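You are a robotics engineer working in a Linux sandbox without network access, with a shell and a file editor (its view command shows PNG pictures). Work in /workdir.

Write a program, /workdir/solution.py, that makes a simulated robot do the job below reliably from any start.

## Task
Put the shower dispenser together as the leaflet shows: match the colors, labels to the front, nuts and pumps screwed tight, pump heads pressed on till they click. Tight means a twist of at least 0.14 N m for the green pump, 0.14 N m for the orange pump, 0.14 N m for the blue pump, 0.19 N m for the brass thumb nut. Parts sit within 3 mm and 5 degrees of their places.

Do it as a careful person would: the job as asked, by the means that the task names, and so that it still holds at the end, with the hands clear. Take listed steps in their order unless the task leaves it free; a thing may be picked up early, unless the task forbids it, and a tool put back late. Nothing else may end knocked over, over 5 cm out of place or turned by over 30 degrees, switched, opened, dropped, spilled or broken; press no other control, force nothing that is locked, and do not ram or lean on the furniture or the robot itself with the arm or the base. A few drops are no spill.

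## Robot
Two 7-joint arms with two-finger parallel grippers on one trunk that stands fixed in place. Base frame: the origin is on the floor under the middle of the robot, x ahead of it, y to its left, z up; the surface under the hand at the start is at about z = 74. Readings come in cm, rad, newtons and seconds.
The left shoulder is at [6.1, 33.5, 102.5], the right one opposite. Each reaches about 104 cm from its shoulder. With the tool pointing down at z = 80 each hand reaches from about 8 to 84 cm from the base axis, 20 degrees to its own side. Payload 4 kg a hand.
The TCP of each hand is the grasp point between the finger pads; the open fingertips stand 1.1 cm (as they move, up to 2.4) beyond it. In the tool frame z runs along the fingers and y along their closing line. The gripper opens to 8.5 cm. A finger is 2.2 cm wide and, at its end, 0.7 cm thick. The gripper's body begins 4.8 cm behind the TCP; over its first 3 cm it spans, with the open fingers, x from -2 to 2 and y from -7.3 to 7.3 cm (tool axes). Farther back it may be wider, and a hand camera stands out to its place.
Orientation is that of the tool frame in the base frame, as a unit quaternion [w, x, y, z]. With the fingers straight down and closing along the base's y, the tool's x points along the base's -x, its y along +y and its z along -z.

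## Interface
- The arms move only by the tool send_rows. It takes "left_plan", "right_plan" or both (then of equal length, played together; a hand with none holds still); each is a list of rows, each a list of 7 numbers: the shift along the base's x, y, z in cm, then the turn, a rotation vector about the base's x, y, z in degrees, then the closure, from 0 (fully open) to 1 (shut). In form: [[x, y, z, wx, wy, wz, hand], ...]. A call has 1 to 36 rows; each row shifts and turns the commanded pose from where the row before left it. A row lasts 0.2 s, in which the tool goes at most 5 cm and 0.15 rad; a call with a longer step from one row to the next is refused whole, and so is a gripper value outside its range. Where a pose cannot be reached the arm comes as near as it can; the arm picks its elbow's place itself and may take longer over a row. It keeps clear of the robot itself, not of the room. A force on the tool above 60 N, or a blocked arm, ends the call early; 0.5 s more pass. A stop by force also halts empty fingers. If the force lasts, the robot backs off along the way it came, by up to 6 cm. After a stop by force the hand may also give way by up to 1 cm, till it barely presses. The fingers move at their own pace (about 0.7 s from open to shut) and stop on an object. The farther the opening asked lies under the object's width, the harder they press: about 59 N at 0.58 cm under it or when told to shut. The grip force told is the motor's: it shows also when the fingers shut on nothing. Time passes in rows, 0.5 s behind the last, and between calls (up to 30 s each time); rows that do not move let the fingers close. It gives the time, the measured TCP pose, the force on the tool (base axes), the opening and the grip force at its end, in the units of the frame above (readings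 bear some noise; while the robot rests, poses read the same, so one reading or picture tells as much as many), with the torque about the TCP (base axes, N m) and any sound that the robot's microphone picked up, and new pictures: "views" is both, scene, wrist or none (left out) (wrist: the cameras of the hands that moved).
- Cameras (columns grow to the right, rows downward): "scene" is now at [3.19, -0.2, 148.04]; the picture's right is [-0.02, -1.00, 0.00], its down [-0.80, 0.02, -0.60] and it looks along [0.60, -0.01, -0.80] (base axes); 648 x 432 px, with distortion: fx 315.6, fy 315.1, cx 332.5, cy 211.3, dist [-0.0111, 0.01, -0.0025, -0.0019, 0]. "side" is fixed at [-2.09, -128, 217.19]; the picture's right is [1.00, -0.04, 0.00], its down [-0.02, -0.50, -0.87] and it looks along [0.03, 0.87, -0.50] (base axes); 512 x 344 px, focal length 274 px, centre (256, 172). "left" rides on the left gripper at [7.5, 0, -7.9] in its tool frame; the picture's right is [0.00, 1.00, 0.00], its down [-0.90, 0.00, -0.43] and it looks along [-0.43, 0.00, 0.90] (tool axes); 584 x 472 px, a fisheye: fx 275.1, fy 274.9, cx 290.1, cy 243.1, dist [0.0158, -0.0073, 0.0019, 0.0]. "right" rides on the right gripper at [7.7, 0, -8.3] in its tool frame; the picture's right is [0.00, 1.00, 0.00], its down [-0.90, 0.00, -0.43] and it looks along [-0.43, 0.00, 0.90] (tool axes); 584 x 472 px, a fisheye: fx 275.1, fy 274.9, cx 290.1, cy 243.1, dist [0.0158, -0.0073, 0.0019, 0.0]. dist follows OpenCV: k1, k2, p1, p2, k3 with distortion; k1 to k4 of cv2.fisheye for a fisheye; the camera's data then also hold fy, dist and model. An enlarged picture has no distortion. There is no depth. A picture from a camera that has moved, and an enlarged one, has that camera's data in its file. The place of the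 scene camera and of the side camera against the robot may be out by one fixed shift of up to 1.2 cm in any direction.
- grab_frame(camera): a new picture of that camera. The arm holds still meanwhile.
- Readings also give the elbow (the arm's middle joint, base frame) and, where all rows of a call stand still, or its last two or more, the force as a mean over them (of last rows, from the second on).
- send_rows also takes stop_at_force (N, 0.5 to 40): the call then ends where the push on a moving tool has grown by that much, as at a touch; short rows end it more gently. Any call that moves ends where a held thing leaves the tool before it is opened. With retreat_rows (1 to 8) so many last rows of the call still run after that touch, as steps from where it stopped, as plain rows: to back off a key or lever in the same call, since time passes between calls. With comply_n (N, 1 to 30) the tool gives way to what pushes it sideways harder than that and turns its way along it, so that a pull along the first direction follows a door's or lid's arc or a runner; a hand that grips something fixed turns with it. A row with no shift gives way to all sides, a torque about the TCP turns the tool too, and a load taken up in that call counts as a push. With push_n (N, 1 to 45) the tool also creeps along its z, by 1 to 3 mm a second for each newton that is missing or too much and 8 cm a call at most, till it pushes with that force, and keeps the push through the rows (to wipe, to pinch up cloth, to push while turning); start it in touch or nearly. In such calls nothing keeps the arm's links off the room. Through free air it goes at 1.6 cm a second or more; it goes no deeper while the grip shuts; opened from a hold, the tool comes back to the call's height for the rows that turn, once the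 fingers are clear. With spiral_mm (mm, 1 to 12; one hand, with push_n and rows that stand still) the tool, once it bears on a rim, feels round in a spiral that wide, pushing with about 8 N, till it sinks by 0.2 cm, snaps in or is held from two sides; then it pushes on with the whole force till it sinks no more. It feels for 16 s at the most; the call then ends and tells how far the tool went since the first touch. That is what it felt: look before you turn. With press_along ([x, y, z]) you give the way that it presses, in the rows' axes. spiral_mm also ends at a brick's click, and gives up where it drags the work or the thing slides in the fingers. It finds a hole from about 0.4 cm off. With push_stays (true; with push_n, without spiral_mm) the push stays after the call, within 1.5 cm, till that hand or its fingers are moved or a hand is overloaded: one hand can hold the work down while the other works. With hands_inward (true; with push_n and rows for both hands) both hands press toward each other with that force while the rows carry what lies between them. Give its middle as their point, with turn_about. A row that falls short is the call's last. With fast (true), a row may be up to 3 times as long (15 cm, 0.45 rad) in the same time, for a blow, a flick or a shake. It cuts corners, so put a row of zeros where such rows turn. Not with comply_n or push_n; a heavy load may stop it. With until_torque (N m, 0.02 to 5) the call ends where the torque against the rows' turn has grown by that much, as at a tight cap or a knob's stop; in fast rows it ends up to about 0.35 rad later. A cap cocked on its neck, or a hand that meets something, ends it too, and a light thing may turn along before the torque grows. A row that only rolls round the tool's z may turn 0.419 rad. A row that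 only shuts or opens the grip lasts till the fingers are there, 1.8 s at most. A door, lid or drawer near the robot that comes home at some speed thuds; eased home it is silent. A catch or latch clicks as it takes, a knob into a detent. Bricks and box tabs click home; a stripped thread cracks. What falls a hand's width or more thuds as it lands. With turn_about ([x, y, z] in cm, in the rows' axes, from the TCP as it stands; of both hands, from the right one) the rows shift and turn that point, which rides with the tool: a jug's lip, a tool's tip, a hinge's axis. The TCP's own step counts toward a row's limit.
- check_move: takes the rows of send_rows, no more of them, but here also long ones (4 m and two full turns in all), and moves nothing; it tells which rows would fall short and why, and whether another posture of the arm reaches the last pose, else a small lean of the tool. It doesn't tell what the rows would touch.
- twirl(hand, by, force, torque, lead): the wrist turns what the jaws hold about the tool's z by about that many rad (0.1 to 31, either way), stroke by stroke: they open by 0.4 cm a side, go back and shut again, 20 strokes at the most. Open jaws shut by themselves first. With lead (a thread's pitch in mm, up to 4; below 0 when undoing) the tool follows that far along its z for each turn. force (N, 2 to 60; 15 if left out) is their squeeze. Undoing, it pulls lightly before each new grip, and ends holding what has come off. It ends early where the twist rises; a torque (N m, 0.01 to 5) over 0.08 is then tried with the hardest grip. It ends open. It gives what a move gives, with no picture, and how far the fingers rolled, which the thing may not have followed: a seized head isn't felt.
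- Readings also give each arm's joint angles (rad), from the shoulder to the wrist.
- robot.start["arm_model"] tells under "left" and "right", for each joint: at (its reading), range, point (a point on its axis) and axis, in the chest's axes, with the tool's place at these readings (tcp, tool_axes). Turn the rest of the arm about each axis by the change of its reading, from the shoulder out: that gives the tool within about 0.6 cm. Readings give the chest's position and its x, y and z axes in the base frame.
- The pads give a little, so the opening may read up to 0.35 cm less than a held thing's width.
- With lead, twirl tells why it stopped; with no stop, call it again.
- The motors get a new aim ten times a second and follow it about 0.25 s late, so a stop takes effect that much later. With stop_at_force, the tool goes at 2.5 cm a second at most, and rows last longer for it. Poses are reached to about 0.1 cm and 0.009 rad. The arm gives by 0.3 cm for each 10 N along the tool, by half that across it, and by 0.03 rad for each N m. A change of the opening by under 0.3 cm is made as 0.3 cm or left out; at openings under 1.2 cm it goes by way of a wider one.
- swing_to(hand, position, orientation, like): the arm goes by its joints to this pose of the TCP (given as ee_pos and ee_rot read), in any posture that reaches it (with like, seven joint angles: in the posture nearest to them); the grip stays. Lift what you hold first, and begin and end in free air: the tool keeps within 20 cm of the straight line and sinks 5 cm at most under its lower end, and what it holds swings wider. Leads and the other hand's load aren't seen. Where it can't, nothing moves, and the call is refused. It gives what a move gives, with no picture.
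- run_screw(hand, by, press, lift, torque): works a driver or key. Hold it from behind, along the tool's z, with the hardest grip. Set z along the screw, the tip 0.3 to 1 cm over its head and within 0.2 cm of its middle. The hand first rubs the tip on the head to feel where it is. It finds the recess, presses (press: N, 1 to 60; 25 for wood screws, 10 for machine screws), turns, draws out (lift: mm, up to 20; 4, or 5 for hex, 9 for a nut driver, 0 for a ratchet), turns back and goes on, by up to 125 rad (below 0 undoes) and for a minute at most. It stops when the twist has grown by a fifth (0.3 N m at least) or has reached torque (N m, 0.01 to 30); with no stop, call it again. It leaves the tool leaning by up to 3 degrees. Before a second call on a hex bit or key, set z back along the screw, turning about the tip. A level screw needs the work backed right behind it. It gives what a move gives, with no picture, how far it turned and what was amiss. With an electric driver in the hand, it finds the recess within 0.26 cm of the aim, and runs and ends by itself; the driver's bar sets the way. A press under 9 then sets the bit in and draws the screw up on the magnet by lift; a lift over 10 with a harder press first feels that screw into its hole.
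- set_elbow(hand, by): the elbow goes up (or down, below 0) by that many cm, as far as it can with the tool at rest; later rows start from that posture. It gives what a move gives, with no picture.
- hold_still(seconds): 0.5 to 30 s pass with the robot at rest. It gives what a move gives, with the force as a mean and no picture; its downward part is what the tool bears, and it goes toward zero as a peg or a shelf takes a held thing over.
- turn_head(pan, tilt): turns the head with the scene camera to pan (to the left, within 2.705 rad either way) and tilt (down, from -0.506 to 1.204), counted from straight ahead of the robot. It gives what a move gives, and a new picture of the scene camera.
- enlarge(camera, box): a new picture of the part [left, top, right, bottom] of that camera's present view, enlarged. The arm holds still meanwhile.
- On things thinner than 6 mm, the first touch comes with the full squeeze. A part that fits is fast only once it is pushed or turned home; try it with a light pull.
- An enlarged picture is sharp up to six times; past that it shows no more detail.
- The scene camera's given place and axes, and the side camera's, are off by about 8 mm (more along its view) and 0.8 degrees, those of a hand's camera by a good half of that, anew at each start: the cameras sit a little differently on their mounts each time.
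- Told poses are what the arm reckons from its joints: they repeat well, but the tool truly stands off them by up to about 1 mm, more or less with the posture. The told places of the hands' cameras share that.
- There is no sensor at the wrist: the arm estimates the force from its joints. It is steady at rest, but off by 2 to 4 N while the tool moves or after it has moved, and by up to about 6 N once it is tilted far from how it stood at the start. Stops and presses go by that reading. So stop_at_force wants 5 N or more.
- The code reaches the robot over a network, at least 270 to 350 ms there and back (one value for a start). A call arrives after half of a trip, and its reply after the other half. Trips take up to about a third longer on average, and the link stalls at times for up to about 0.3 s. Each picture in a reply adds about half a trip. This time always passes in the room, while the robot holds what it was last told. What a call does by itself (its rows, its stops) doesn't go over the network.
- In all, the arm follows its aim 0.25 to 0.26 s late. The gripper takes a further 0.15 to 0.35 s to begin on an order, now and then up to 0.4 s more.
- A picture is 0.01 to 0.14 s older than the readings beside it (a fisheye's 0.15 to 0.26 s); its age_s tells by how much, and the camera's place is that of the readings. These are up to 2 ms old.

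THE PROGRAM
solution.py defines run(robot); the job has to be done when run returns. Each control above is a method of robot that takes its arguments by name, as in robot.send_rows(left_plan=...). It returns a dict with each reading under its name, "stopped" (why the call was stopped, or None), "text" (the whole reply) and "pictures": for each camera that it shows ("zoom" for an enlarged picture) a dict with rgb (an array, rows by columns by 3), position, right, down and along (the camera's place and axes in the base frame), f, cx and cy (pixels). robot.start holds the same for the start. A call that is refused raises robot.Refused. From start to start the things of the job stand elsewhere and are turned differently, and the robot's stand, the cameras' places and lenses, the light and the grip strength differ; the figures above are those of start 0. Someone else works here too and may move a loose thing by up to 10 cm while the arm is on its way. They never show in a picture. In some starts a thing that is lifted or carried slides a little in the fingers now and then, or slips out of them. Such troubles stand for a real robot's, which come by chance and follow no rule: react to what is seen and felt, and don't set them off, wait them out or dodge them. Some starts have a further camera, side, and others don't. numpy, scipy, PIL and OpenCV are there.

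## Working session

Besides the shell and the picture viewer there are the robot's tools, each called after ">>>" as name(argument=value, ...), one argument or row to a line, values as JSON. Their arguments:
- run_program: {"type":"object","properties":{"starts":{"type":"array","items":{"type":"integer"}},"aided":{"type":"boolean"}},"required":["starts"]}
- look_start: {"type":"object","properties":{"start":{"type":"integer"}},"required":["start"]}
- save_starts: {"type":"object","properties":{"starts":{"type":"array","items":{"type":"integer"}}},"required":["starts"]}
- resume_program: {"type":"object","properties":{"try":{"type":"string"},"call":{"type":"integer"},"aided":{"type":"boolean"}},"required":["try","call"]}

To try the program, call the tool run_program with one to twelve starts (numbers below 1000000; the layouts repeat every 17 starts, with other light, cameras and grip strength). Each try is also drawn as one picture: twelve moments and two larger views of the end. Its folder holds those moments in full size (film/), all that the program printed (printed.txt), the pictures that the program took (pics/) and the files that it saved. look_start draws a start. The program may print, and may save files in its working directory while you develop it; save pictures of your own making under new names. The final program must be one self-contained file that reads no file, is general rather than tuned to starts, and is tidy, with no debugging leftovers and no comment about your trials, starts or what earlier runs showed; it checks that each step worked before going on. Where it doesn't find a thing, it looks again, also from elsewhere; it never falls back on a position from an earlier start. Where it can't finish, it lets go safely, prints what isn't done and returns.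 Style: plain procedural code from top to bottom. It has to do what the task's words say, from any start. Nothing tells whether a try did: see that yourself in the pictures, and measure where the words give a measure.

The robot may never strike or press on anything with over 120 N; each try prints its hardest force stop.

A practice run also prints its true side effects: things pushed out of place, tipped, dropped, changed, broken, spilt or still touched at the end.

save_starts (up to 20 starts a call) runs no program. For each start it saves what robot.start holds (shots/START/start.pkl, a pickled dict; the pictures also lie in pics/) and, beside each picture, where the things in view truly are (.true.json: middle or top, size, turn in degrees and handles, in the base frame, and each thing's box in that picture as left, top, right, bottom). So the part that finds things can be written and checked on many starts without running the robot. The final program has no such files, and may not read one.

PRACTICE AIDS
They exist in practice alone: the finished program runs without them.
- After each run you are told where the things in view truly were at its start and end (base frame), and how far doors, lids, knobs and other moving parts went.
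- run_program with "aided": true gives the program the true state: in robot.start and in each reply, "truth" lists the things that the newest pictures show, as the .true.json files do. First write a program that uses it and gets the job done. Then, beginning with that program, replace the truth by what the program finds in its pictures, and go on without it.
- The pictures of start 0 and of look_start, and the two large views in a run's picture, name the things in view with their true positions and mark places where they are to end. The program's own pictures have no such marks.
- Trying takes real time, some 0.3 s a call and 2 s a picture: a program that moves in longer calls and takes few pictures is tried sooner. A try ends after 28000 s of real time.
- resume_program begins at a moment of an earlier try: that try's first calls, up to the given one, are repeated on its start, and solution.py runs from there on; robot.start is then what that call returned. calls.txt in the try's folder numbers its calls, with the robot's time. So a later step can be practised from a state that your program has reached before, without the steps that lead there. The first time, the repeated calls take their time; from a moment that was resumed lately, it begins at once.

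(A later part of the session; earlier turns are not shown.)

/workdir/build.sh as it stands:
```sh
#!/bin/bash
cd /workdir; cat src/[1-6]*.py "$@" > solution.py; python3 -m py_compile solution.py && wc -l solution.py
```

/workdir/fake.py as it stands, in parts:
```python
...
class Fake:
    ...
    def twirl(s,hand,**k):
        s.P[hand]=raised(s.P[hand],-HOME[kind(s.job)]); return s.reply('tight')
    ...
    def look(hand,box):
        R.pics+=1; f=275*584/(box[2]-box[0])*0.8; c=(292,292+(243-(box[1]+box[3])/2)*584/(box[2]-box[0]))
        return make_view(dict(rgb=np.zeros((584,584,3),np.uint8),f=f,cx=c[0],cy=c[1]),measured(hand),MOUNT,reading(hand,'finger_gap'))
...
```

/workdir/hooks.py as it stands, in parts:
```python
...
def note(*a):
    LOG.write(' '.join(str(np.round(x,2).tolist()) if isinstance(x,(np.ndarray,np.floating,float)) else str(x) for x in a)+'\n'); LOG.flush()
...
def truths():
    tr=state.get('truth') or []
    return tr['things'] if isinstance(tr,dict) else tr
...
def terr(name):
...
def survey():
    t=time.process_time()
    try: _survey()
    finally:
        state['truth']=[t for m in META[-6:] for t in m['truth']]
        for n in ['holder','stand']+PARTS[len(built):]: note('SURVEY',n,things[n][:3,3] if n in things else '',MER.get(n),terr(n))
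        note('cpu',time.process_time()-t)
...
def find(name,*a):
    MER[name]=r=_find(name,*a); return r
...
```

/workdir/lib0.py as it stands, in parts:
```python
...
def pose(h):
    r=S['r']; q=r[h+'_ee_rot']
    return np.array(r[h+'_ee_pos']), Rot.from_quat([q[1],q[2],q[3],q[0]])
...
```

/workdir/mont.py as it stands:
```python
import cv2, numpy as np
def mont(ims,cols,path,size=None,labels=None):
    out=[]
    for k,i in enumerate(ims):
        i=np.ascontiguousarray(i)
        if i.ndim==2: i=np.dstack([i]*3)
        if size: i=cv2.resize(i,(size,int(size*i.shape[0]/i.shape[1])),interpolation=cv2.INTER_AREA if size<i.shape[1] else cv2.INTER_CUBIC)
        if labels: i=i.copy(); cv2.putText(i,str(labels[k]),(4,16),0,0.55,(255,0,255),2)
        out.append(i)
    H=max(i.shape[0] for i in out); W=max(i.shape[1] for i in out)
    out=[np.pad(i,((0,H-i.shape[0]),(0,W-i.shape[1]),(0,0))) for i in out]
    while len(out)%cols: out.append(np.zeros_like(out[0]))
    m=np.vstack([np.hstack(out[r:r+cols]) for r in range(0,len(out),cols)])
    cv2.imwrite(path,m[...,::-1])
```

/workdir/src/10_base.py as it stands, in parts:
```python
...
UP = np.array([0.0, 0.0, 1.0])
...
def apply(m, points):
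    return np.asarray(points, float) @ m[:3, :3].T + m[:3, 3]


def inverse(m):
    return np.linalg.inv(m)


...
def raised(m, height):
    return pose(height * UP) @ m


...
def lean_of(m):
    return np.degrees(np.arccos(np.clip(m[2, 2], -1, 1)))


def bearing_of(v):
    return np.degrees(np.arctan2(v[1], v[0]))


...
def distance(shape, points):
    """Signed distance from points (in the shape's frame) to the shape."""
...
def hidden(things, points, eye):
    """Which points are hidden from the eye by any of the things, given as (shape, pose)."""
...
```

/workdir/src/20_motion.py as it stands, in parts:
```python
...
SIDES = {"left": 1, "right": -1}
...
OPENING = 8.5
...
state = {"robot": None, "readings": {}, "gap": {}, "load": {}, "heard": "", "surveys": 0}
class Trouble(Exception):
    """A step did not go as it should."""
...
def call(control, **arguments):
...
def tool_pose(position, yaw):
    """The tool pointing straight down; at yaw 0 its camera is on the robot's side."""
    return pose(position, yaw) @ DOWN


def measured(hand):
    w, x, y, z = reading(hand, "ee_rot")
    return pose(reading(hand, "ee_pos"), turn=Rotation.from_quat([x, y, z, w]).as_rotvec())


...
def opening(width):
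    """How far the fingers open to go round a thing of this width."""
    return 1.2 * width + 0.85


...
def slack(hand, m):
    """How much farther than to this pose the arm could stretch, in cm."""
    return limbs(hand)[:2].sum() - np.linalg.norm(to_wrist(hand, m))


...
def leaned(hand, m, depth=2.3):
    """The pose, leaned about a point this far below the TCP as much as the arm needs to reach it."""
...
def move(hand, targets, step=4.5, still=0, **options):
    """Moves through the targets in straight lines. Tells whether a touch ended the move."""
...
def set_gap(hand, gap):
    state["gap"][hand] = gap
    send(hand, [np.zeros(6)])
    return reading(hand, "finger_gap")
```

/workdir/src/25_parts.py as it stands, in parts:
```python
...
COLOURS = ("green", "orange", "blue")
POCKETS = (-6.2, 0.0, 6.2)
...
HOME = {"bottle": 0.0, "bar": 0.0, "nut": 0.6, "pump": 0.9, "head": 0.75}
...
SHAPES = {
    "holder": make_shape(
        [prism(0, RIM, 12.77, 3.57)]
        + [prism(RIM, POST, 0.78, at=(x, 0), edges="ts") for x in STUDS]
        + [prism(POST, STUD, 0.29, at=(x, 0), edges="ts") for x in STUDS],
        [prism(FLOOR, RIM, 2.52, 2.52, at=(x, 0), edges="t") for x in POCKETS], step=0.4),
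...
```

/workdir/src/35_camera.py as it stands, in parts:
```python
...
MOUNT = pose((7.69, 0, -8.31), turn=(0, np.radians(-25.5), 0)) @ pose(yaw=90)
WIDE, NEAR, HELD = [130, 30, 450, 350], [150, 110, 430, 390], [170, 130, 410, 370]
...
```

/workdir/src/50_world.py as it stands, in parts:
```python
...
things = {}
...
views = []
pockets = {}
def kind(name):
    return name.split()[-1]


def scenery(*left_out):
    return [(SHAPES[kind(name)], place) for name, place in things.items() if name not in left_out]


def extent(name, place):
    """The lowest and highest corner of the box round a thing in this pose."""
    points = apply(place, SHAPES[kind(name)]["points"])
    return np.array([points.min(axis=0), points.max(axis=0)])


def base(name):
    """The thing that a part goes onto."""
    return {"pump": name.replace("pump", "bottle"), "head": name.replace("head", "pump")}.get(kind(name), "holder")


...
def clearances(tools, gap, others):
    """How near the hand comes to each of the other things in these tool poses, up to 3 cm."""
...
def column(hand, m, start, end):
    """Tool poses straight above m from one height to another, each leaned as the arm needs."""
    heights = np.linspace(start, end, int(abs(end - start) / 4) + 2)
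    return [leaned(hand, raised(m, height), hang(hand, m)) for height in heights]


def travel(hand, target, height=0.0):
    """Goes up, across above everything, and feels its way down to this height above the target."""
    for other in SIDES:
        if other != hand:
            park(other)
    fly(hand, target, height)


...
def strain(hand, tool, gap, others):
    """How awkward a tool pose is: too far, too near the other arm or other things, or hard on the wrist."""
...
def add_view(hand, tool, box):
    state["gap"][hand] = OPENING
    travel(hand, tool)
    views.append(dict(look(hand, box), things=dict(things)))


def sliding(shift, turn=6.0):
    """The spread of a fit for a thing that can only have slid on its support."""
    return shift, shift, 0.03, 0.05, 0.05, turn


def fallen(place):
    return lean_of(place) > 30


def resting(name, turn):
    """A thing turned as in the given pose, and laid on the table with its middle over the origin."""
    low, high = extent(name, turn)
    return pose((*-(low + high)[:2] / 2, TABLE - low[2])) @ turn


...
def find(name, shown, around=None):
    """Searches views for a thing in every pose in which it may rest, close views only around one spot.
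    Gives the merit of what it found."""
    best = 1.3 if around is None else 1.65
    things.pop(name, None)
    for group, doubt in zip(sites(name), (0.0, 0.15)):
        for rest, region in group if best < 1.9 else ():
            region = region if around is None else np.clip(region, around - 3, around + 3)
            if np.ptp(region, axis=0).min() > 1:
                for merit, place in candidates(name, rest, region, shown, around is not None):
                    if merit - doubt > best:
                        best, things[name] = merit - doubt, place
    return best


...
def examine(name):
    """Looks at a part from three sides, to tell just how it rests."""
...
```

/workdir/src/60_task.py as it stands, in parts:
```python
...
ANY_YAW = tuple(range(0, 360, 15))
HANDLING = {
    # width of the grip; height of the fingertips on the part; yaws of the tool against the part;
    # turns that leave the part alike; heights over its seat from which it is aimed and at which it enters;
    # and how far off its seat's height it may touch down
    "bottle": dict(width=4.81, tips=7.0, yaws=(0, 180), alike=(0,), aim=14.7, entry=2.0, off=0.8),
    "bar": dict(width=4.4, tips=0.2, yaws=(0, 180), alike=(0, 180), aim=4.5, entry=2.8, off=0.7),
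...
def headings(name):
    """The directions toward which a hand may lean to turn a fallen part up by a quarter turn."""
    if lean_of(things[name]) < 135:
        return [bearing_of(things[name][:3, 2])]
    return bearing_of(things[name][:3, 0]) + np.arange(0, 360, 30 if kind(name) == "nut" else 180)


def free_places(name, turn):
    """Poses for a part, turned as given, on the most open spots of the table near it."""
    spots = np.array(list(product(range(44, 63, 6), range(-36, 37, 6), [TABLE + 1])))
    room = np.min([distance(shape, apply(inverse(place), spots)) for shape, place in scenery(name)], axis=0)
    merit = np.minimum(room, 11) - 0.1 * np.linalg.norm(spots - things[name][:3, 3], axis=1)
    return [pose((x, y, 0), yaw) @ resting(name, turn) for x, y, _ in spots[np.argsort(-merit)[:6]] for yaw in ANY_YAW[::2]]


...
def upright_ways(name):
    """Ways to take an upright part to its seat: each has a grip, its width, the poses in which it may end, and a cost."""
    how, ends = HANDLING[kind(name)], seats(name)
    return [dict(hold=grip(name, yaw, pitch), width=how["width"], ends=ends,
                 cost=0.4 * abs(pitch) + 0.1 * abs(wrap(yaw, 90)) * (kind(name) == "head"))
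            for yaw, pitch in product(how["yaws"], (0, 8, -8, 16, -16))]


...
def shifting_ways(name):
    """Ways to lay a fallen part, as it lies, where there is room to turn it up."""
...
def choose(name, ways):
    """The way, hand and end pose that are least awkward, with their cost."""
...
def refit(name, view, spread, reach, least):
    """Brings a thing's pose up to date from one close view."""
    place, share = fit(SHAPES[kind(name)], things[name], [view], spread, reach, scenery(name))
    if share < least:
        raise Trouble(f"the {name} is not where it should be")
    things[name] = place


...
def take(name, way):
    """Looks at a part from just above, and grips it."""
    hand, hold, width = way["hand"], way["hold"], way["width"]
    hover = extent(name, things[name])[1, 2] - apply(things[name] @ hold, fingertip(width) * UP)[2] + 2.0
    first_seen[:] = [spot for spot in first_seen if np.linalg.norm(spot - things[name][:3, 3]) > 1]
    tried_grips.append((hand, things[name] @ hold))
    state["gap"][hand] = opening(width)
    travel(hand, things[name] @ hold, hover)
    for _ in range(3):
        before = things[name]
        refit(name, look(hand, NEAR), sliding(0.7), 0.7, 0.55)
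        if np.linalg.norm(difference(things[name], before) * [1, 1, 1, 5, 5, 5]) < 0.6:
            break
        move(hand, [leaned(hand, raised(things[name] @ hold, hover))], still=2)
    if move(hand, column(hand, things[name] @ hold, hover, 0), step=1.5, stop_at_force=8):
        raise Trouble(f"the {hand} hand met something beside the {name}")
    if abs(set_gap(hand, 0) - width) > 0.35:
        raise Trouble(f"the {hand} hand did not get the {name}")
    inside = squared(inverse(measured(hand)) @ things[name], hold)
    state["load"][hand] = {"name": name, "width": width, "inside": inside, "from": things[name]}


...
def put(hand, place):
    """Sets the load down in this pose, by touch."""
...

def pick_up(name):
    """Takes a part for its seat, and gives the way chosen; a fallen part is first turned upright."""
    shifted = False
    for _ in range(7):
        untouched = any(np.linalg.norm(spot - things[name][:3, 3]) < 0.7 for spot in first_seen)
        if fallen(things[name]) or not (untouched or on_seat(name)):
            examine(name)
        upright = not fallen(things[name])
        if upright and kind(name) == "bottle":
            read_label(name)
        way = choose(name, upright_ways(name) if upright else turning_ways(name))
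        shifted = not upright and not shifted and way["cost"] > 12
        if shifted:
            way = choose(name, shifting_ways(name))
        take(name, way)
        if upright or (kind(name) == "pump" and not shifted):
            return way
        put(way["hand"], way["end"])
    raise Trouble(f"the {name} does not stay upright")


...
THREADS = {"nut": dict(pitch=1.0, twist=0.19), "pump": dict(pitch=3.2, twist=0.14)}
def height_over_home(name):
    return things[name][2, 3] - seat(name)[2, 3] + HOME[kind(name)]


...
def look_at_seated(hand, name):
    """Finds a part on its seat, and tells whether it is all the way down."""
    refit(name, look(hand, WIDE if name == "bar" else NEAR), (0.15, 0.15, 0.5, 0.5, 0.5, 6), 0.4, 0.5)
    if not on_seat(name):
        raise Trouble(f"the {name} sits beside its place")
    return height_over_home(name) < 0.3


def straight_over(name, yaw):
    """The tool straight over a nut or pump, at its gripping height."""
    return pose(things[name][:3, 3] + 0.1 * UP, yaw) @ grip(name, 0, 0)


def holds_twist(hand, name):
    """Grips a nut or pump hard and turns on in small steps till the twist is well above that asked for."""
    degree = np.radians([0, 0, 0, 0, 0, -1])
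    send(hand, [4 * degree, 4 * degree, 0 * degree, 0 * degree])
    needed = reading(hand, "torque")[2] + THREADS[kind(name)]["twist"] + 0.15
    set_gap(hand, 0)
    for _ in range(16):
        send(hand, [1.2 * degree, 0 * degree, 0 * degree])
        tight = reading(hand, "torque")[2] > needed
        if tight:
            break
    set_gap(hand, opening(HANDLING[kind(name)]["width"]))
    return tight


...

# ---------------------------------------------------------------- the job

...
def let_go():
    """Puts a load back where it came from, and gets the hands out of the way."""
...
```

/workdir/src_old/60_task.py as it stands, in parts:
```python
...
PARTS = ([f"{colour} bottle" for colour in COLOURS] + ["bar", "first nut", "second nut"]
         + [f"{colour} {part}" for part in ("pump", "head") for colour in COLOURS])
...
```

```bash
cd /workdir; head -c 1500 runs/015_start47/calls.txt; echo; cat runs/015_start47/printed.txt | head -40; cat runs/015_start35/printed.txt | head -20
```

```text
1 1.4 s send_rows
2 9.9 s swing_to
3 11.2 s send_rows
4 19.2 s swing_to
5 25.2 s send_rows
6 25.6 s enlarge
7 27.7 s send_rows
8 28.1 s enlarge
9 34.2 s send_rows
10 34.6 s enlarge
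11 39.2 s send_rows
12 39.6 s enlarge
13 41.1 s send_rows
14 46.1 s swing_to
15 52.2 s send_rows
16 52.7 s enlarge
17 54.8 s send_rows
18 55.2 s enlarge
19 61.3 s send_rows
20 61.6 s enlarge
21 66.2 s send_rows
22 66.5 s enlarge
23 100.6 s send_rows
24 100.9 s enlarge
25 102.9 s send_rows
26 106.3 s swing_to
27 113.1 s send_rows
28 113.7 s enlarge
29 115.7 s send_rows
30 122.5 s swing_to
31 126.3 s send_rows
32 128.1 s send_rows
33 128.5 s enlarge
34 133.2 s send_rows
35 135.3 s send_rows
36 141.8 s send_rows
37 143.3 s send_rows
38 143.7 s enlarge
39 150.2 s send_rows
40 153.6 s send_rows
41 155.1 s send_rows
42 157.5 s send_rows
43 158.0 s enlarge
44 160.4 s send_rows
45 167.6 s swing_to
46 173.8 s send_rows
47 174.2 s enlarge
48 179.7 s send_rows
49 181.5 s send_rows
50 182.1 s enlarge
51 186.7 s send_rows
52 188.9 s send_rows
53 192.6 s send_rows
54 194.1 s send_rows
55 194.5 s enlarge
56 201.0 s send_rows
57 204.4 s send_rows
58 206.2 s send_rows
59 208.7 s send_rows
60 209.1 s enlarge
61 212.9 s send_rows
62 213.4 s enlarge
63 222.5 s send_rows
64 224.4 s send_rows
65 226.2 s send_rows
66 226.7 s enlarge
67 231.3 s send_rows
68 233.4 s send_rows
69 241.1 s send_rows
70 242.8 s send_rows
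71 243.2 s enlarge
72 249.7 s send_rows
73 253.3 s send_rows
74 254.8 s send_rows
75 257.4 s send_rows
76 2
The dispenser is together.
Trouble: the first nut slipped out of the right hand.
Trouble: the first nut does not get tight.
The dispenser is together.
```

```bash
cd /workdir; python3 - <<'E'
import pickle,numpy as np
for f in ('015_start47','015_start35'):
    M=pickle.load(open(f'runs/{f}/meta.pkl','rb')); print(f); last={}
    for m in M:
        if not any(k in m['job'] for k in ('nut','pump','head')): continue
        cur={}
        for t in m['truth']:
            n=t['name']
            if t['centre'][2]>83 and 'nut' in n: n+=str(round(t['centre'][1]/5))
            elif 'nut' in n or 'head' in n or 'leaflet' in n or 'stand' in n: continue
            if 'pump' in n and t['centre'][2]<83: continue
            cur[n.split()[0][:2]+n.split()[-1]]=(t['yaw'],t['foot_top_z'][0])
        ch={k:v for k,v in cur.items() if last.get(k)!=v}
        last.update(cur)
        if ch and m['tag'] in('look_at_seated','take','set_down'): print(m['n'],m['job'][:1]+m['job'].split()[-1],m['tag'][:4],str(ch).replace("'",""))
E
```

```text
015_start47
96 fnut take {diholder: (-93.0, 74.0), grbottle: (-92.0, 74.8), orbottle: (-93.0, 74.8), blbottle: (-93.0, 74.8), lobar: (-92.0, 85.2)}
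101 fnut set_ {brnut1: (-1.0, 89.9)}
108 fnut look {brnut1: (-1.0, 86.7)}
113 fnut look {brnut1: (158.0, 86.4)}
118 fnut look {brnut1: (-40.0, 86.2)}
123 fnut look {brnut1: (-14.0, 86.1)}
131 snut take {lobar: (-93.0, 85.2), brnut1: (-15.0, 86.1)}
136 snut set_ {brnut-4: (-59.0, 89.9)}
143 snut look {brnut-4: (-56.0, 86.7)}
149 snut look {brnut-4: (56.0, 86.4)}
155 snut look {brnut-4: (169.0, 86.2)}
160 snut look {brnut-4: (-67.0, 86.1)}
181 gpump set_ {grpump: (72.0, 89.5)}
188 gpump look {grbottle: (-93.0, 74.8), grpump: (72.0, 79.5)}
193 gpump look {grbottle: (-94.0, 74.8), grpump: (-137.0, 78.7), brnut1: (-14.0, 86.1)}
198 gpump look {grbottle: (-92.0, 74.8), grpump: (73.0, 78.6)}
208 opump take {grbottle: (-95.0, 74.8), grpump: (70.0, 78.6)}
213 opump set_ {orpump: (57.0, 89.6)}
220 opump look {orpump: (57.0, 79.5)}
226 opump look {orbottle: (-94.0, 74.8), orpump: (-173.0, 78.7)}
231 opump look {orbottle: (-91.0, 74.8), orpump: (59.0, 78.6)}
242 bpump take {orbottle: (-95.0, 74.8), orpump: (56.0, 78.6)}
247 bpump set_ {blpump: (-18.0, 89.5)}
254 bpump look {blpump: (-17.0, 79.5)}
260 bpump look {blbottle: (-94.0, 74.8), blpump: (103.0, 78.7)}
265 bpump look {blbottle: (-91.0, 74.8), blpump: (-16.0, 78.6)}
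277 ghead take {blbottle: (-95.0, 74.8), blpump: (-19.0, 78.6)}
291 ghead look {grbottle: (-93.0, 74.8), grpump: (72.0, 78.6)}
307 ohead look {orbottle: (-94.0, 74.8)}
323 bhead look {blbottle: (-93.0, 74.8), blpump: (-17.0, 78.6)}
015_start35
95 fnut take {diholder: (-164.0, 74.0), grbottle: (-163.0, 74.8), orbottle: (-164.0, 74.8), blbottle: (-164.0, 74.8), lobar: (-164.0, 85.2)}
182 fnut set_ {brnut0: (149.0, 89.9)}
189 fnut look {brnut0: (149.0, 86.7)}
194 fnut look {brnut0: (-31.0, 86.4)}
199 fnut look {brnut0: (151.0, 86.2)}
204 fnut look {brnut0: (140.0, 86.1)}
228 fnut look {brnut0: (138.0, 86.1)}
252 fnut look {brnut0: (137.0, 86.1)}
300 fnut look {brnut0: (136.0, 86.1)}
397 fnut look {brnut0: (135.0, 86.1)}
469 fnut look {brnut0: (134.0, 86.1)}
484 snut set_ {brnut-1: (28.0, 89.7)}
491 snut look {brnut-1: (33.0, 86.7)}
496 snut look {brnut-1: (-156.0, 86.4)}
501 snut look {brnut-1: (6.0, 86.2), brnut0: (135.0, 86.1)}
506 snut look {brnut-1: (21.0, 86.1)}
530 snut look {brnut-1: (20.0, 86.1)}
542 gpump take {brnut-1: (19.0, 86.1)}
547 gpump set_ {grpump: (-18.0, 89.4)}
554 gpump look {grpump: (-18.0, 79.5)}
559 gpump look {grbottle: (-165.0, 74.8), grpump: (-177.0, 78.8), brnut-1: (20.0, 86.1)}
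564 gpump look {grbottle: (-163.0, 74.8), grpump: (-17.0, 78.6)}
574 opump take {grbottle: (-166.0, 74.8), grpump: (-20.0, 78.6)}
579 opump set_ {orpump: (-21.0, 89.4)}
588 opump look {orpump: (-20.0, 79.5)}
593 opump look {orpump: (129.0, 78.7)}
598 opump look {orbottle: (-163.0, 74.8), orpump: (-19.0, 78.6)}
611 bpump take {orbottle: (-166.0, 74.8), orpump: (-22.0, 78.6)}
616 bpump set_ {blpump: (-80.0, 89.4)}
623 bpump look {blpump: (-80.0, 79.5)}
628 bpump look {blbottle: (-165.0, 74.8), blpump: (99.0, 78.8)}
633 bpump look {blbottle: (-162.0, 74.8), blpump: (-78.0, 78.6)}
651 ghead take {blbottle: (-166.0, 74.8), blpump: (-82.0, 78.6)}
665 ghead look {grbottle: (-164.0, 74.8), grpump: (-19.0, 78.6)}
692 ohead look {orbottle: (-164.0, 74.8), orpump: (-21.0, 78.6)}
709 bhead look {blbottle: (-164.0, 74.8), blpump: (-80.0, 78.6)}
```

```bash
cd /workdir; for f in 013_start19 013_start20 013_start21 013_start22 015_start35 015_start36 015_start40 015_start47; do echo $f; grep -hE "^MOUNT" runs/$f/log.txt | cut -c1-100; done; grep -hE "^(FIT take|EXAMINE)" runs/015_start35/log.txt | cut -c1-150;  grep -hE "^(FIT take|EXAMINE)" runs/015_start47/log.txt | cut -c1-150; grep -m1 twirl runs/015_start47/log.txt | sed 's/.*EXTRA//'
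```

```text
013_start19
MOUNT [0.13, 0.29, -0.68, -0.15, 0.17, -0.7] 0.81
MOUNT [-0.1, -0.21, 0.37, 0.07, -0.23, 0.14] 0.84
013_start20
MOUNT [-0.59, -0.18, 0.65, 0.1, -0.02, 0.05] 0.86
MOUNT [-0.29, -0.16, 0.28, -0.03, -0.17, -0.05] 0.85
013_start21
MOUNT [0.22, -0.1, 0.58, 0.44, -0.18, 0.09] 0.82
MOUNT [0.07, -0.27, 0.3, -0.0, -0.16, 0.1] 0.84
013_start22
MOUNT [0.05, -0.35, -0.02, -0.04, 0.19, 0.02] 0.79
MOUNT [0.12, -0.04, -0.23, 0.3, -0.25, 0.07] 0.82
015_start35
MOUNT [-0.51, -0.6, 0.29, -0.18, -0.16, -0.34] 0.86
MOUNT [0.02, -0.07, 0.17, -0.45, -0.3, -0.04] 0.85
015_start36
MOUNT [0.31, -0.14, -0.74, -0.07, 0.21, -0.5] 0.81
MOUNT [-0.34, -0.0, 0.37, 0.06, -0.34, -0.03] 0.82
015_start40
MOUNT [-0.3, -0.04, 0.19, 0.21, -0.07, 0.05] 0.82
MOUNT [0.46, -0.42, 0.28, -0.16, -0.23, 0.45] 0.84
015_start47
MOUNT [0.06, 0.44, -0.06, -0.43, 0.12, -0.1] 0.84
MOUNT [0.11, -0.15, -0.42, 0.01, 0.35, -0.21] 0.83
FIT take green bottle share [0.77] moved [-0.02, -0.03, -0.0] err [-0.01, 0.05, -0.03] yaw 0.4 lean 0.0/0
FIT take orange bottle share [0.94] moved [-0.16, 0.11, -0.0] err [-0.15, 0.07, -0.03] yaw -0.2 lean 0.0/0
FIT take blue bottle share [0.89] moved [0.02, -0.12, 0.01] err [-0.03, -0.02, -0.03] yaw 0.4 lean 0.0/0
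FIT take bar share [0.92] moved [0.02, -0.01, 0.06] err [0.01, 0.06, -0.04] yaw 0.3 lean 0.0/0
FIT take first nut share [0.87] moved [0.27, -0.02, -0.01] err [-0.0, 0.04, -0.02] yaw -0.0 lean 0.0/0
EXAMINE first nut ['0:1.70', '90:1.66', '180:1.77'] [45.64, -33.22, 75.43] err [-0.16, 0.08, -0.03] lean 180.0/180
FIT take first nut share [0.78] moved [0.09, 0.08, 0.01] err [-0.07, 0.15, -0.02] lean 180.0/180
EXAMINE first nut ['0:1.69', '90:2.18', '180:1.79'] [44.6, -36.72, 74.89] err [-0.22, 0.18, -0.3] lean 89.8/90
FIT take first nut share [0.76] moved [-0.08, 0.09, 0.01] err [-0.29, 0.26, -0.29] lean 89.8/90
EXAMINE first nut ['0:1.75', '90:2.01', '180:1.85'] [44.82, 12.85, 75.14] err [-0.11, -0.14, -0.06] lean 90.1/90
FIT take first nut share [0.81] moved [0.08, -0.01, -0.0] err [-0.01, -0.17, -0.06] lean 90.1/90
EXAMINE first nut ['0:2.20', '90:1.62', '180:1.96'] [44.2, 17.96, 73.87] err [0.0, 0.06, -0.13] yaw 0.0 lean 0.0/0
FIT take first nut share [0.89] moved [-0.02, -0.02, -0.0] err [-0.01, 0.04, -0.13] yaw -0.0 lean 0.0/0
FIT take second nut share [0.88] moved [0.08, -0.08, -0.01] err [-0.07, 0.04, -0.03] yaw -0.0 lean 0.0/0
FIT take green pump share [0.91] moved [-0.07, -0.04, -0.01] err [0.0, 0.09, -0.04] yaw -0.0 lean 0.0/0
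FIT take orange pump share [0.94] moved [-0.03, -0.13, -0.01] err [-0.06, 0.09, -0.03] yaw -0.0 lean 0.0/0
FIT take blue pump share [0.87] moved [-0.03, -0.01, -0.01] err [0.01, 0.09, -0.03] yaw 0.0 lean 0.0/0
FIT take green head share [0.87] moved [-0.05, 0.07, -0.01] err [-0.15, 0.13, -0.03] yaw -0.1 lean 0.0/0
EXAMINE orange head ['0:1.78', '85:1.55', '85:1.64', '180:1.68'] [55.4, -32.08, 73.94] err [-0.17, 0.16, -0.06] yaw 1.0 lean 0.0/0
FIT take orange head share [0.84] moved [0.01, -0.18, -0.01] err [-0.15, -0.02, -0.06] yaw -0.4 lean 0.0/0
FIT take blue head share [0.85] moved [-0.03, 0.19, -0.01] err [0.01, 0.06, -0.02] yaw -0.3 lean 0.0/0
FIT take green bottle share [0.9] moved [-0.0, -0.0, -0.01] err [0.04, 0.01, 0.0] yaw -0.6 lean 0.0/0
FIT take orange bottle share [0.97] moved [-0.01, 0.04, -0.01] err [-0.07, 0.0, -0.01] yaw 0.5 lean 0.0/0
FIT take blue bottle share [0.88] moved [0.0, -0.02, -0.01] err [0.06, -0.07, -0.01] yaw -0.3 lean 0.0/0
FIT take bar share [0.98] moved [0.0, 0.02, 0.01] err [0.01, 0.04, 0.06] yaw 0.3 lean 0.0/0
FIT take first nut share [0.95] moved [-0.03, -0.01, -0.01] err [0.08, -0.02, -0.01] yaw 0.0 lean 0.0/0
FIT take second nut share [0.92] moved [-0.02, -0.05, -0.0] err [0.01, -0.02, -0.0] yaw 0.0 lean 0.0/0
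FIT take green pump share [0.95] moved [-0.01, -0.02, -0.01] err [0.05, -0.0, -0.01] yaw -0.0 lean 0.0/0
FIT take orange pump share [0.97] moved [0.03, -0.02, -0.01] err [0.05, -0.03, -0.02] yaw -0.0 lean 0.0/0
FIT take blue pump share [0.95] moved [-0.06, -0.03, -0.01] err [-0.05, -0.02, -0.01] yaw 0.0 lean 0.0/0
FIT take green head share [0.9] moved [-0.01, -0.03, -0.01] err [0.01, -0.02, -0.01] yaw -0.3 lean 0.0/0
FIT take orange head share [0.9] moved [0.0, -0.01, -0.01] err [-0.04, 0.01, -0.01] yaw 0.4 lean 0.0/0
FIT take blue head share [0.9] moved [-0.01, -0.05, -0.0] err [0.01, -0.01, -0.0] yaw -0.1 lean 0.0/0
 {'fingers rolled': 16.057, 'strokes': 6}
```

```bash
cd /workdir; cat dev.py; ls shots; ls shots/35 shots/35/pics 2>/dev/null; sed -n 1,200p fake.py | wc -l; df -h /workdir | tail -1
```

```text
import pickle, glob, json, time, os
for f in sorted(glob.glob('/workdir/src/[1-6]*.py')): exec(compile(open(f).read(),f,'exec'))
from mont import mont
def rd_pose(st,h):
    w,x,y,z=st[h+'_ee_rot']; return pose(st[h+'_ee_pos'],turn=Rotation.from_quat([x,y,z,w]).as_rotvec())
def truth0(s):
    T={}
    for f in glob.glob(f'/workdir/shots/{s}/pics/*.true.json'):
        for t in json.load(open(f))['things']: T[(t['name'],tuple(t['centre']))]=t
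    return list(T.values())
def tpose(t):
    n=t['name']; k=n.split()[-1]; z=t['foot_top_z'][0]; m=pose((*t['centre'][:2],z),t['yaw'])
    if k=='head': m=m@pose((0,1.3,0))
    if k=='pump': m=m@pose((0,0,7.8))
    c=n.split()[0] if k in('bottle','pump') else None
    return k,c,m
def overlay(view,things,crop=True,size=400,others=()):
    pts=[np.zeros((0,2))]
    for shape,place in things:
        P,T=edges_in_view(view,shape,place,others); pts.append(project(view,apply(place,P)))
    pts=np.vstack(pts); im=view['rgb']; o=np.zeros(2); zoom=1
    if crop and len(pts):
        c=(pts.min(0)+pts.max(0))/2; h=(pts.max(0)-pts.min(0)).max()/2+8
        o=c-h; zoom=size/(2*h)
        im=cv2.warpAffine(im,np.array([[zoom,0,-o[0]*zoom],[0,zoom,-o[1]*zoom]]),(size,size),flags=cv2.INTER_CUBIC)
    else: im=im.copy()
    for u in (pts-o)*zoom: cv2.circle(im,(int(u[0]*16),int(u[1]*16)),18,(255,0,0) ,-1,cv2.LINE_AA,4)
    return im
def load_run(run):
    """views of a development run by call number"""
    out={}
    files=sorted(glob.glob(f'/workdir/runs/{run}/pics/*_zoom.png'),key=lambda p:int(os.path.basename(p).split('_')[0]))
    for m,f in zip(pickle.load(open(f'/workdir/runs/{run}/meta.pkl','rb')),files):
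        out[m['n']]=m; m['run']=run; m['file']=f
    return out
def mview(m):
    rgb=cv2.imread(m['file'])[...,::-1].copy()
    return make_view(dict(rgb=rgb,cx=m['centre'][0],cy=m['centre'][1],f=m['f']),m['tool'],m['mount'],m['gap'])
def tname(t):
    k=t['name'].split()[-1]
    return (t['name'].split()[0]+' '+k) if k in('bottle','pump') else k
0
1
10
11
12
13
14
15
16
2
3
35
36
4
40
41
42
43
44
47
5
6
7
8
9
shots/35:
pics
start.pkl

shots/35/pics:
000_left.json
000_left.png
000_left.true.json
000_right.json
000_right.png
000_right.true.json
000_scene.json
000_scene.png
000_scene.true.json
000_side.json
000_side.png
000_side.true.json
77
/dev/vda        252G  1.8G   80G   3% /
```

```bash
cd /workdir; cp -r src src_015; python3 - <<'E'
import re
p='src/60_task.py'; s=open(p).read()
a=s.index('def holds_twist'); b=s.index('# ---------------------------------------------------------------- the job')
s=s[:a]+'''def twirl(hand, name, spare):
    """Screws a nut or pump on. Gives how far the fingers rolled (rad) till the twist rose to that
    asked for and this much more, or infinity if it did not."""
    thread, top = THREADS[kind(name)], measured(hand)[2, 3]
    reply = call("twirl", hand=hand, by=31, force=15, torque=thread["twist"] + spare, lead=thread["pitch"])
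    things[name] = raised(things[name], measured(hand)[2, 3] - top)
    return abs(reply["fingers rolled"]) if "rose to the torque" in str(reply["stopped"]) else np.inf


def screw_tight(name):
    """Screws till the part is seen to be down and has twice borne the twist without turning in between."""
    gap, hover = opening(HANDLING[kind(name)]["width"]), SHAPES[kind(name)]["high"][2] + 1.5
    others = scenery(name, base(name))

    def cost(way):
        tool = straight_over(name, way[1])
        return strain(way[0], tool, gap, others) - 0.3 * min(slack(way[0], tool), 4)

    hand, yaw = min(product(SIDES, ANY_YAW), key=cost)
    state["gap"][hand], tight = gap, False
    for spare in (0.07, 0.07, 0.07, 0.07, 0.05, 0.05, 0.03, 0.03, 0.03):
        travel(hand, straight_over(name, yaw), hover)
        if look_at_seated(hand, name) and tight:
            return
        if move(hand, column(hand, straight_over(name, yaw), hover, 0), step=1.5, stop_at_force=8):
            raise Trouble(f"the {hand} hand met something beside the {name}")
        tight = twirl(hand, name, spare) < np.inf and twirl(hand, name, spare) < 0.4
    raise Trouble(f"the {name} does not get tight")


'''+s[b:]
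s=s.replace('''    if lean_of(things[name]) < 135:
        return [bearing_of(things[name][:3, 2])]''','''    if 30 < lean_of(things[name]) < 135:
        return [bearing_of(things[name][:3, 2])]''')
s=s.replace('refit(name, look(hand, NEAR), sliding(0.7), 0.7, 0.55)','refit(name, look(hand, NEAR), sliding(0.7), 0.7, 0.45 if fallen(things[name]) else 0.55)')
s=s.replace('''def pick_up(name):''','''def make_room(name, way):
    """If a loose part is where the fingers have to go, takes it to an open spot, and tells so."""
    loose = [other for other in PARTS[len(built) + 1:] if kind(other) != "pump" or fallen(things[other])]
    room = clearances([things[name] @ way["hold"]], opening(way["width"]), [(SHAPES[kind(o)], things[o]) for o in loose])
    if room.min(initial=1) > -0.1:
        return False
    other = loose[room.argmin()]
    examine(other)
    ends = free_places(other, things[other])
    ways = [] if fallen(things[other]) else [dict(way, ends=ends) for way in upright_ways(other)]
    way = choose(other, ways + (shifting_ways(other) if kind(other) == "head" or not ways else []))
    take(other, way)
    put(way["hand"], way["end"])
    return True


def pick_up(name):''')
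s=s.replace('''            way = choose(name, shifting_ways(name))
        take(name, way)''','''            way = choose(name, shifting_ways(name))
        if make_room(name, way):
            shifted = False
            continue
        take(name, way)''')
s=s.replace('''    shifted = False
    for _ in range(7):''','''    shifted = False
    for _ in range(9):''')
open(p,'w').write(s)
p='src/50_world.py'; s=open(p).read()
s=s.replace("best = 1.3 if around is None else 1.65","best = 1.3 if around is None else 1.5")
open(p,'w').write(s)
E
cat fake.py
```

```text
from dev import *
import sys, dev
G=vars(dev)
class Fake:
    class Refused(Exception): pass
    def __init__(s,n):
        s.start=pickle.load(open(f'shots/{n}/start.pkl','rb')); s.r={k:v for k,v in s.start.items() if k!='pictures'}
        s.P={h:rd_pose(s.start,h) for h in SIDES}; s.t=0; s.pics=0; s.worst={'slack':(9,''),'room':(9,''),'j7':(0,''),'bend':(0,''),'under':(99,''),'table':(9,'')}; s.j={h:s.start[h+'_joint angles'][6] for h in SIDES}; s.job=''; s.way=None
    def reply(s,stop=None,**k):
        r=dict(s.r); s.r=r
        for h,m in s.P.items():
            q=Rotation.from_matrix(m[:3,:3]).as_quat(); r[h+'_ee_pos']=m[:3,3].tolist(); r[h+'_ee_rot']=[q[3],*q[:3]]
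            r[h+'_joint angles']=[0]*6+[s.j[h]]
        r['stopped']=stop; return dict(r,**k)
    def send_rows(s,stop_at_force=None,**k):
        (h,rows),=k.items(); h=h[:-5]; s.t+=0.8; assert 0<len(rows)<=36
        for row in rows:
            assert np.linalg.norm(row[:3])<=5 and np.radians(np.linalg.norm(row[3:6]))<=0.15,row
            s.t+=max(0.2,np.linalg.norm(row[:3])/2.5 if stop_at_force else 0)
            old=s.P[h]; s.P[h]=m=nudge(old,np.r_[row[:3],np.radians(row[3:6])])
            s.j[h]-=SIDES[h]*np.radians(wrap(yaw_of(m@DOWN)-yaw_of(old@DOWN))-(bearing_of(to_wrist(h,m))-bearing_of(to_wrist(h,old))))
            load=state['load'].get(h); gap=8.5*(1-row[6])
            if gap==0: gap=s.way['width']
            s.r[h+'_finger_gap']=gap
            if np.any(row[:6]):
                names=[n for n in things if n!=s.job]
                c=clearances([m],round(gap,1),scenery(s.job)) if names else [9]
                c=np.array([x+(0.5 if (kind(s.job),n) in(('pump','stand'),('nut','bar'),('pump','bar'),('bar','green bottle'),('bar','orange bottle'),('bar','blue bottle')) else 0) for x,n in zip(c,names or ['']) ]) if s.job else np.array(c)
                W=s.worst; b=wrist_bend(h,m); hp=hand_points(round(gap,1))
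                W['slack']=min(W['slack'],(round(slack(h,m),1),s.job)); W['room']=min(W['room'],(round(c.min(),1),s.job+'/'+(names[c.argmin()] if names else '')))
                W['j7']=max(W['j7'],(round(abs(np.degrees(s.j[h]))),s.job)); W['bend']=max(W['bend'],(round(b[0]),s.job)); W['under']=min(W['under'],(round(b[1]),s.job))
                W['table']=min(W['table'],(round(apply(m,hp[hp[:,2]<-3])[:,2].min()-74,1),s.job))
            if load and stop_at_force==7 and np.linalg.norm((m@load['inside'])[:2,3]-seat(s.job)[:2,3])<1 and (m@load['inside'])[2,3]<seat(s.job)[2,3]:
                s.P[h]=raised(m,seat(s.job)[2,3]-(m@load['inside'])[2,3]); return s.reply('force')
            if load and stop_at_force==6 and (low:=extent(s.job,m@load['inside'])[0,2])<74.1:
                s.P[h]=raised(m,74.1-low); return s.reply('force')
        s.r[h+'_torque']=[0,0,1.0*(row[6]==1)]
        if load and kind(s.job)=='head' and -0.4<rows[0][2]<-0.01 and not stop_at_force and len(rows)==3:
            s.P[h]=raised(s.P[h],-0.25); return s.reply(heard='snap' if (s.P[h]@load['inside'])[2,3]<seat(s.job)[2,3]-0.6 else '')
        return s.reply()
    def swing_to(s,hand,position,orientation,like):
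        s.P[hand]=tool_pose(position,180); s.j[hand]=0; s.t+=4; return s.reply()
    def twirl(s,hand,**k):
        s.P[hand]=raised(s.P[hand],-HOME[kind(s.job)]); return s.reply('tight')
ORIG=dict(G)
def go(n,p=0):
    R=Fake(n); things.clear(); built.clear(); views.clear(); pockets.clear(); mounts.clear(); state['load'].clear(); state['surveys']=0
    T={}; cnt={'nut':['first','second'],'head':list(COLOURS)}; rng=np.random.default_rng(n)
    for k,c,m in map(tpose,truth0(n)): T[(c+' ' if c else cnt[k].pop(0)+' ' if k in cnt else '')+k]=m
    T.setdefault('leaflet',pose((79,0,74),-90))
    def look(hand,box):
        R.pics+=1; f=275*584/(box[2]-box[0])*0.8; c=(292,292+(243-(box[1]+box[3])/2)*584/(box[2]-box[0]))
        return make_view(dict(rgb=np.zeros((584,584,3),np.uint8),f=f,cx=c[0],cy=c[1]),measured(hand),MOUNT,reading(hand,'finger_gap'))
    def find(name,*a): things[name]=T[name]; return 2.5
    def patch_colours(name,place,patches,least):
        if ORIG['patch_colours'](name,place,patches,least) is None: return None
        front=abs(wrap(yaw_of(place)-yaw_of(T[name] if np.linalg.norm(place[:2,3]-T[name][:2,3])<1 else T['holder'])))<20
        return np.array([[1,1,1],[0,0,0]])*front if len(patches)==2 else np.vstack([HUE_AXES*front,np.zeros(3)])
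    out=[]
    def take(name,way):
        R.way=way; a,b=things[name]@way['hold'],way['end']@way['hold']
        out.append(f"{way['hand'][0]}{lean_of(a@DOWN):.0f}>{lean_of(b@DOWN):.0f}({way['cost']:.0f})"); ORIG['take'](name,way)
    def put(hand,place): ORIG['put'](hand,place); T[R.job]=things[R.job]
    def install(name):
        R.job=name; out.append(f'| {name[0]}{kind(name)[:2]}')
        if kind(name) in TUMBLES and rng.random()<p:
            roll,tip=TUMBLES[kind(name)][rng.integers(len(TUMBLES[kind(name)]))]
            while True:
                m=pose((rng.uniform(36,74),rng.uniform(-45,45),0),rng.uniform(0,360))@resting(name,pose(turn=(0,np.radians(tip),0))@pose(yaw=roll))
                if min(distance(sh,apply(inverse(pl)@m,SHAPES[kind(name)]['points'])).min() for sh,pl in scenery(name))>1: break
            T[name]=things[name]=m; out.append(f'F{tip}@{m[0,3]:.0f},{m[1,3]:.0f}')
        ORIG['install'](name)
    G.update(look=look,find=find,find_mount=lambda v:(MOUNT,1),fit=lambda sh,st,*a,**k:(st,1),patch_colours=patch_colours,take=take,put=put,install=install)
    t=time.time(); run(R)
    print(n,f'cpu {time.time()-t:.0f} t {R.t:.0f} pics {R.pics}',{k:(float(a),b) for k,(a,b) in R.worst.items()},'\n    ',' '.join(out),flush=True)
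if __name__=="__main__":
  for n in map(int,sys.argv[2:]): go(n,float(sys.argv[1]))
```

```bash
cd /workdir; python3 - <<'E'
s=open('fake.py').read()
s=s.replace("s.P[hand]=raised(s.P[hand],-HOME[kind(s.job)]); return s.reply('tight')","s.P[hand]=raised(s.P[hand],-height_over_home(s.job)); return s.reply('rose to the torque',**{'fingers rolled':0.02})")
s=s.replace("R.way=way; a,b=","R.job=name; out.append(f'<{name}>') if name!=PARTS[len(built)] else 0; R.way=way; a,b=")
s=s.replace("T[R.job]=things[R.job]","T[R.job]=things[R.job]; R.job=PARTS[len(built)]")
s=s.replace("for sh,pl in scenery(name))>1: break","for sh,pl in scenery(name))>0.05 and (len(os.environ.get('TIGHT',''))==0 or 0.05<min([distance(SHAPES[kind(o)],apply(inverse(things[o])@m,SHAPES[kind(name)]['points'])).min() for o in PARTS[len(built)+1:]],default=0.1)<0.5 or all(kind(o)=='pump' for o in PARTS[len(built)+1:])): break")
open('fake.py','w').write(s)
E
(timeout 550 python3 fake.py 0 0 3 4 > o1.txt 2>&1 &) ; TIGHT=1 timeout 550 python3 fake.py 0.4 2 5 7 9 > o2.txt 2>&1; cat o1.txt o2.txt | cut -c1-900
```

```text
The dispenser is together.
0 cpu 12 t 512 pics 53 {'slack': (1.0, 'blue head'), 'room': (0.4, 'blue head/blue pump'), 'j7': (144.0, 'orange head'), 'bend': (107.0, 'orange pump'), 'under': (11.0, 'second nut'), 'table': (5.8, 'second nut')} 
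     | gbo r0>0(0) | obo l0>0(0) | bbo l0>0(0) | bba l0>0(1) | fnu l0>0(3) | snu r8>8(6) | gpu r0>0(4) | opu r0>0(3) | bpu r0>0(3) | ghe l0>0(0) | ohe r0>0(3) | bhe r0>0(1)
The dispenser is together.
3 cpu 9 t 515 pics 54 {'slack': (1.0, 'orange bottle'), 'room': (0.4, 'blue head/blue pump'), 'j7': (153.0, 'blue head'), 'bend': (108.0, 'first nut'), 'under': (24.0, 'first nut'), 'table': (5.8, 'green head')} 
     | gbo l0>0(0) | obo l0>0(1) | bbo l0>0(1) | bba l0>0(5) | fnu r0>0(3) | snu r0>0(3) | gpu r0>0(3) | opu r0>0(3) | bpu r0>0(3) | ghe r8>8(4) | ohe r0>0(0) | bhe r0>0(2)
The dispenser is together.
4 cpu 8 t 521 pics 55 {'slack': (1.2, 'blue bottle'), 'room': (0.4, 'blue head/blue pump'), 'j7': (166.0, 'blue head'), 'bend': (104.0, 'orange bottle'), 'under': (24.0, 'first nut'), 'table': (6.0, 'blue head')} 
     | gbo l0>0(1) | obo l0>0(0) | bbo l0>0(0) | bba l0>0(1) | fnu r0>0(3) | snu r0>0(3) | gpu r0>0(3) | opu r0>0(3) | bpu r0>0(3) | ghe r0>0(2) | ohe r0>0(2) | bhe r0>0(3)
The dispenser is together.
2 cpu 22 t 1289 pics 125 {'slack': (1.0, 'orange bottle'), 'room': (0.2, 'green head/blue pump'), 'j7': (157.0, 'green head'), 'bend': (107.0, 'bar'), 'under': (8.0, 'orange bottle'), 'table': (0.9, 'green head')} 
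     | gbo F90@58,-13 r0>0(1) r55>35(2) r0>0(0) | obo F90@45,-30 r0>0(0) r55>35(3) l0>0(0) | bbo l0>0(0) | bba l0>0(1) | fnu r0>0(3) | snu r0>0(3) | gpu r0>0(3) | opu F90@61,-20 r0>0(3) l55>35(5) | bpu F90@55,-16 <green head> r15>15(13) r15>15(8) l55>35(5) | ghe F180@44,-24 <orange head> r0>0(1) r28>62(6) r28>62(7) r0>0(2) | ohe l0>0(0) | bhe F-85@51,34 l0>0(0) l55>30(1) l0>0(0)
The dispenser is together.
5 cpu 17 t 1179 pics 119 {'slack': (1.1, 'orange bottle'), 'room': (0.3, 'green head/green pump'), 'j7': (143.0, ''), 'bend': (108.0, 'blue pump'), 'under': (10.0, 'orange pump'), 'table': (2.0, 'first nut')} 
     | gbo l0>0(0) | obo l0>0(0) | bbo l0>0(0) | bba l0>0(1) | fnu F180@57,-33 r55>35(4) r36>54(4) r0>0(3) | snu r0>0(3) | gpu F90@60,-22 <green head> r15>15(9) r55>35(7) | opu F90@46,9 <green head> l0>0(4) l0>0(0) l55>35(4) | bpu F90@51,-34 r0>0(0) l55>35(7) | ghe l0>0(0) | ohe F85@44,-36 <blue head> r0>0(2) r55>30(3) r0>0(0) | bhe F-85@48,-28 r36>49(4) r0>0(0)
The dispenser is together.
7 cpu 20 t 1257 pics 124 {'slack': (1.0, 'first nut'), 'room': (0.4, 'blue head/blue pump'), 'j7': (156.0, 'blue head'), 'bend': (106.0, 'orange pump'), 'under': (5.0, 'first nut'), 'table': (2.7, 'first nut')} 
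     | gbo l0>0(2) | obo r0>0(1) | bbo l0>0(1) | bba l0>0(1) | fnu F90@51,-39 <second nut> r0>0(1) r0>0(1) r55>35(4) r0>0(3) | snu r0>0(3) | gpu F90@53,-29 <orange head> r0>0(2) r0>0(0) l55>35(3) | opu r0>0(3) | bpu F90@47,-27 <orange head> r15>15(8) r0>0(0) r55>35(4) | ghe r0>0(3) | ohe F85@55,-38 <blue head> r0>0(2) r0>0(0) l55>30(2) l0>0(0) | bhe r0>0(2)
The dispenser is together.
9 cpu 18 t 1107 pics 109 {'slack': (1.2, 'blue bottle'), 'room': (-0.2, 'orange head/blue head'), 'j7': (156.0, 'blue bottle'), 'bend': (106.0, 'orange pump'), 'under': (7.0, 'orange head'), 'table': (2.9, 'blue head')} 
     | gbo l0>0(0) | obo F90@57,13 <blue bottle> l0>0(0) r28>62(7) l0>0(1) | bbo l0>0(2) | bba l0>0(1) | fnu r0>0(3) | snu r0>0(3) | gpu r0>0(3) | opu F90@63,-28 r15>15(22) l55>35(8) | bpu r0>0(3) | ghe F-85@61,-42 r0>0(21) r55>30(2) r0>0(0) | ohe F85@53,-45 r15>15(22) r55>30(3) r0>0(0) | bhe F-85@39,-17 r0>0(0) r55>30(3) r0>0(0)
```

```bash
cd /workdir; cat > collect.py <<'E'
RNG=np.random.default_rng(5)
def examine2(name,h,dx,box):
    CAND.clear()
    middle = extent(name, things[name]).mean(axis=0)
    hand = "left" if middle[1] > 0 else "right"
    for side in (60, 180, 300):
        tools = {turn: leaned(hand, tool_pose(middle + h * UP, side + turn) @ pose((dx, 0, 0)), h) for turn in (0, 25, -25, 50, -50)}
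        cost = lambda t: strain(hand, tools[t], OPENING, scenery()) + 0.03 * abs(t) + 5 * hidden(scenery(name), middle[None], (tools[t] @ MOUNT)[:3, 3])[0]
        turn = min(tools, key=cost)
        if cost(turn)>8: note('near view not possible'); return
        add_view(hand, tools[turn], box)
    old=things[name]; find(name, views[-3:], middle[:2])
    note('EXAMINE2',name,CAND,terr(name)); things.setdefault(name,old)
def collect(robot):
    state.update(robot=robot, readings=robot.start, gap=dict.fromkeys(SIDES, OPENING))
    let_go(); survey(); pockets.update(zip(COLOURS,POCKETS))
    order=['green head','first nut','orange head','blue head','second nut']; k=0
    while state['readings']['time']<1450 and k<60:
        name=order[k%5]; k+=1
        if name not in things: continue
        JOB[0]=name
        try:
            ends=[e for e in free_places(name,things[name])]
            ends=[e for e in ends if e[0,3]>48 and abs(e[1,3])<33] or ends
            way=choose(name,[dict(w,ends=ends) for w in (shifting_ways(name) if fallen(things[name]) else upright_ways(name))])
            if way['cost']>15: continue
            take(name,way); hand=way['hand']
            travel(hand,way['end']@way['hold'],RNG.uniform(10,16))
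            move(hand,[leaned(hand,measured(hand)@pose(turn=(0,RNG.uniform(-0.5,0.5),0)))])
            state['load'].pop(hand); set_gap(hand,8.5); things.pop(name)
            look(hand,WIDE); T=list(truths()); call('grab_frame',camera='scene'); T+=truths()
            known=[extent(n,p).mean(0) for n,p in things.items() if kind(n)==kind(name)]
            T=[(min([np.linalg.norm(t['centre']-c) for c in known],default=9),i,t) for i,t in enumerate(T) if t['name'].split()[-1]==kind(name) and t['centre'][2]>73]
            if not T or max(T)[0]<2: note('GONE',name); continue
            t=max(T)[2]; note('DROPPED',name,t['centre'],t['tilt'])
            things[name]=pose((*t['centre'][:2],0))@resting(name,np.eye(4))
            examine(name)
            if t['tilt']>135 or t['tilt']<30: examine2(name,8,3,[190,180,390,380])
        except Trouble as e:
            note('TROUBLE',e)
            try: let_go()
            except Trouble: pass
    let_go()
_run3=run
def run(robot):
    key=round(robot.start['left_ee_pos'][0]+robot.start['right_ee_pos'][1],2)
    if key not in COLLECT: return _run3(robot)
    try: collect(robot)
    except Exception:
        import traceback; note('CRASH',traceback.format_exc())
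E
python3 - <<'E'
import pickle
K={}
for n in (41,42,43,44):
    s=pickle.load(open(f'shots/{n}/start.pkl','rb')); K[n]=round(s['left_ee_pos'][0]+s['right_ee_pos'][1],2)
print(K); open('ckeys.py','w').write(f'COLLECT=[{K[41]}]\n')
E
python3 - <<'E'
import cv2,numpy as np
im=[cv2.resize(cv2.imread(f'/workdir/shots/{n}/pics/000_scene.png'),(540,360)) for n in (41,42,43,44)]
cv2.imwrite('/workdir/pics/v41.png',np.vstack([np.hstack(im[:2]),np.hstack(im[2:])]))
E
./build.sh hooks.py ckeys.py collect.py; grep -n "holds_twist" *.py | grep -v "^solution" | head
```

```text
{41: 28.95, 42: 25.23, 43: 3.91, 44: 28.75}
1577 solution.py
```

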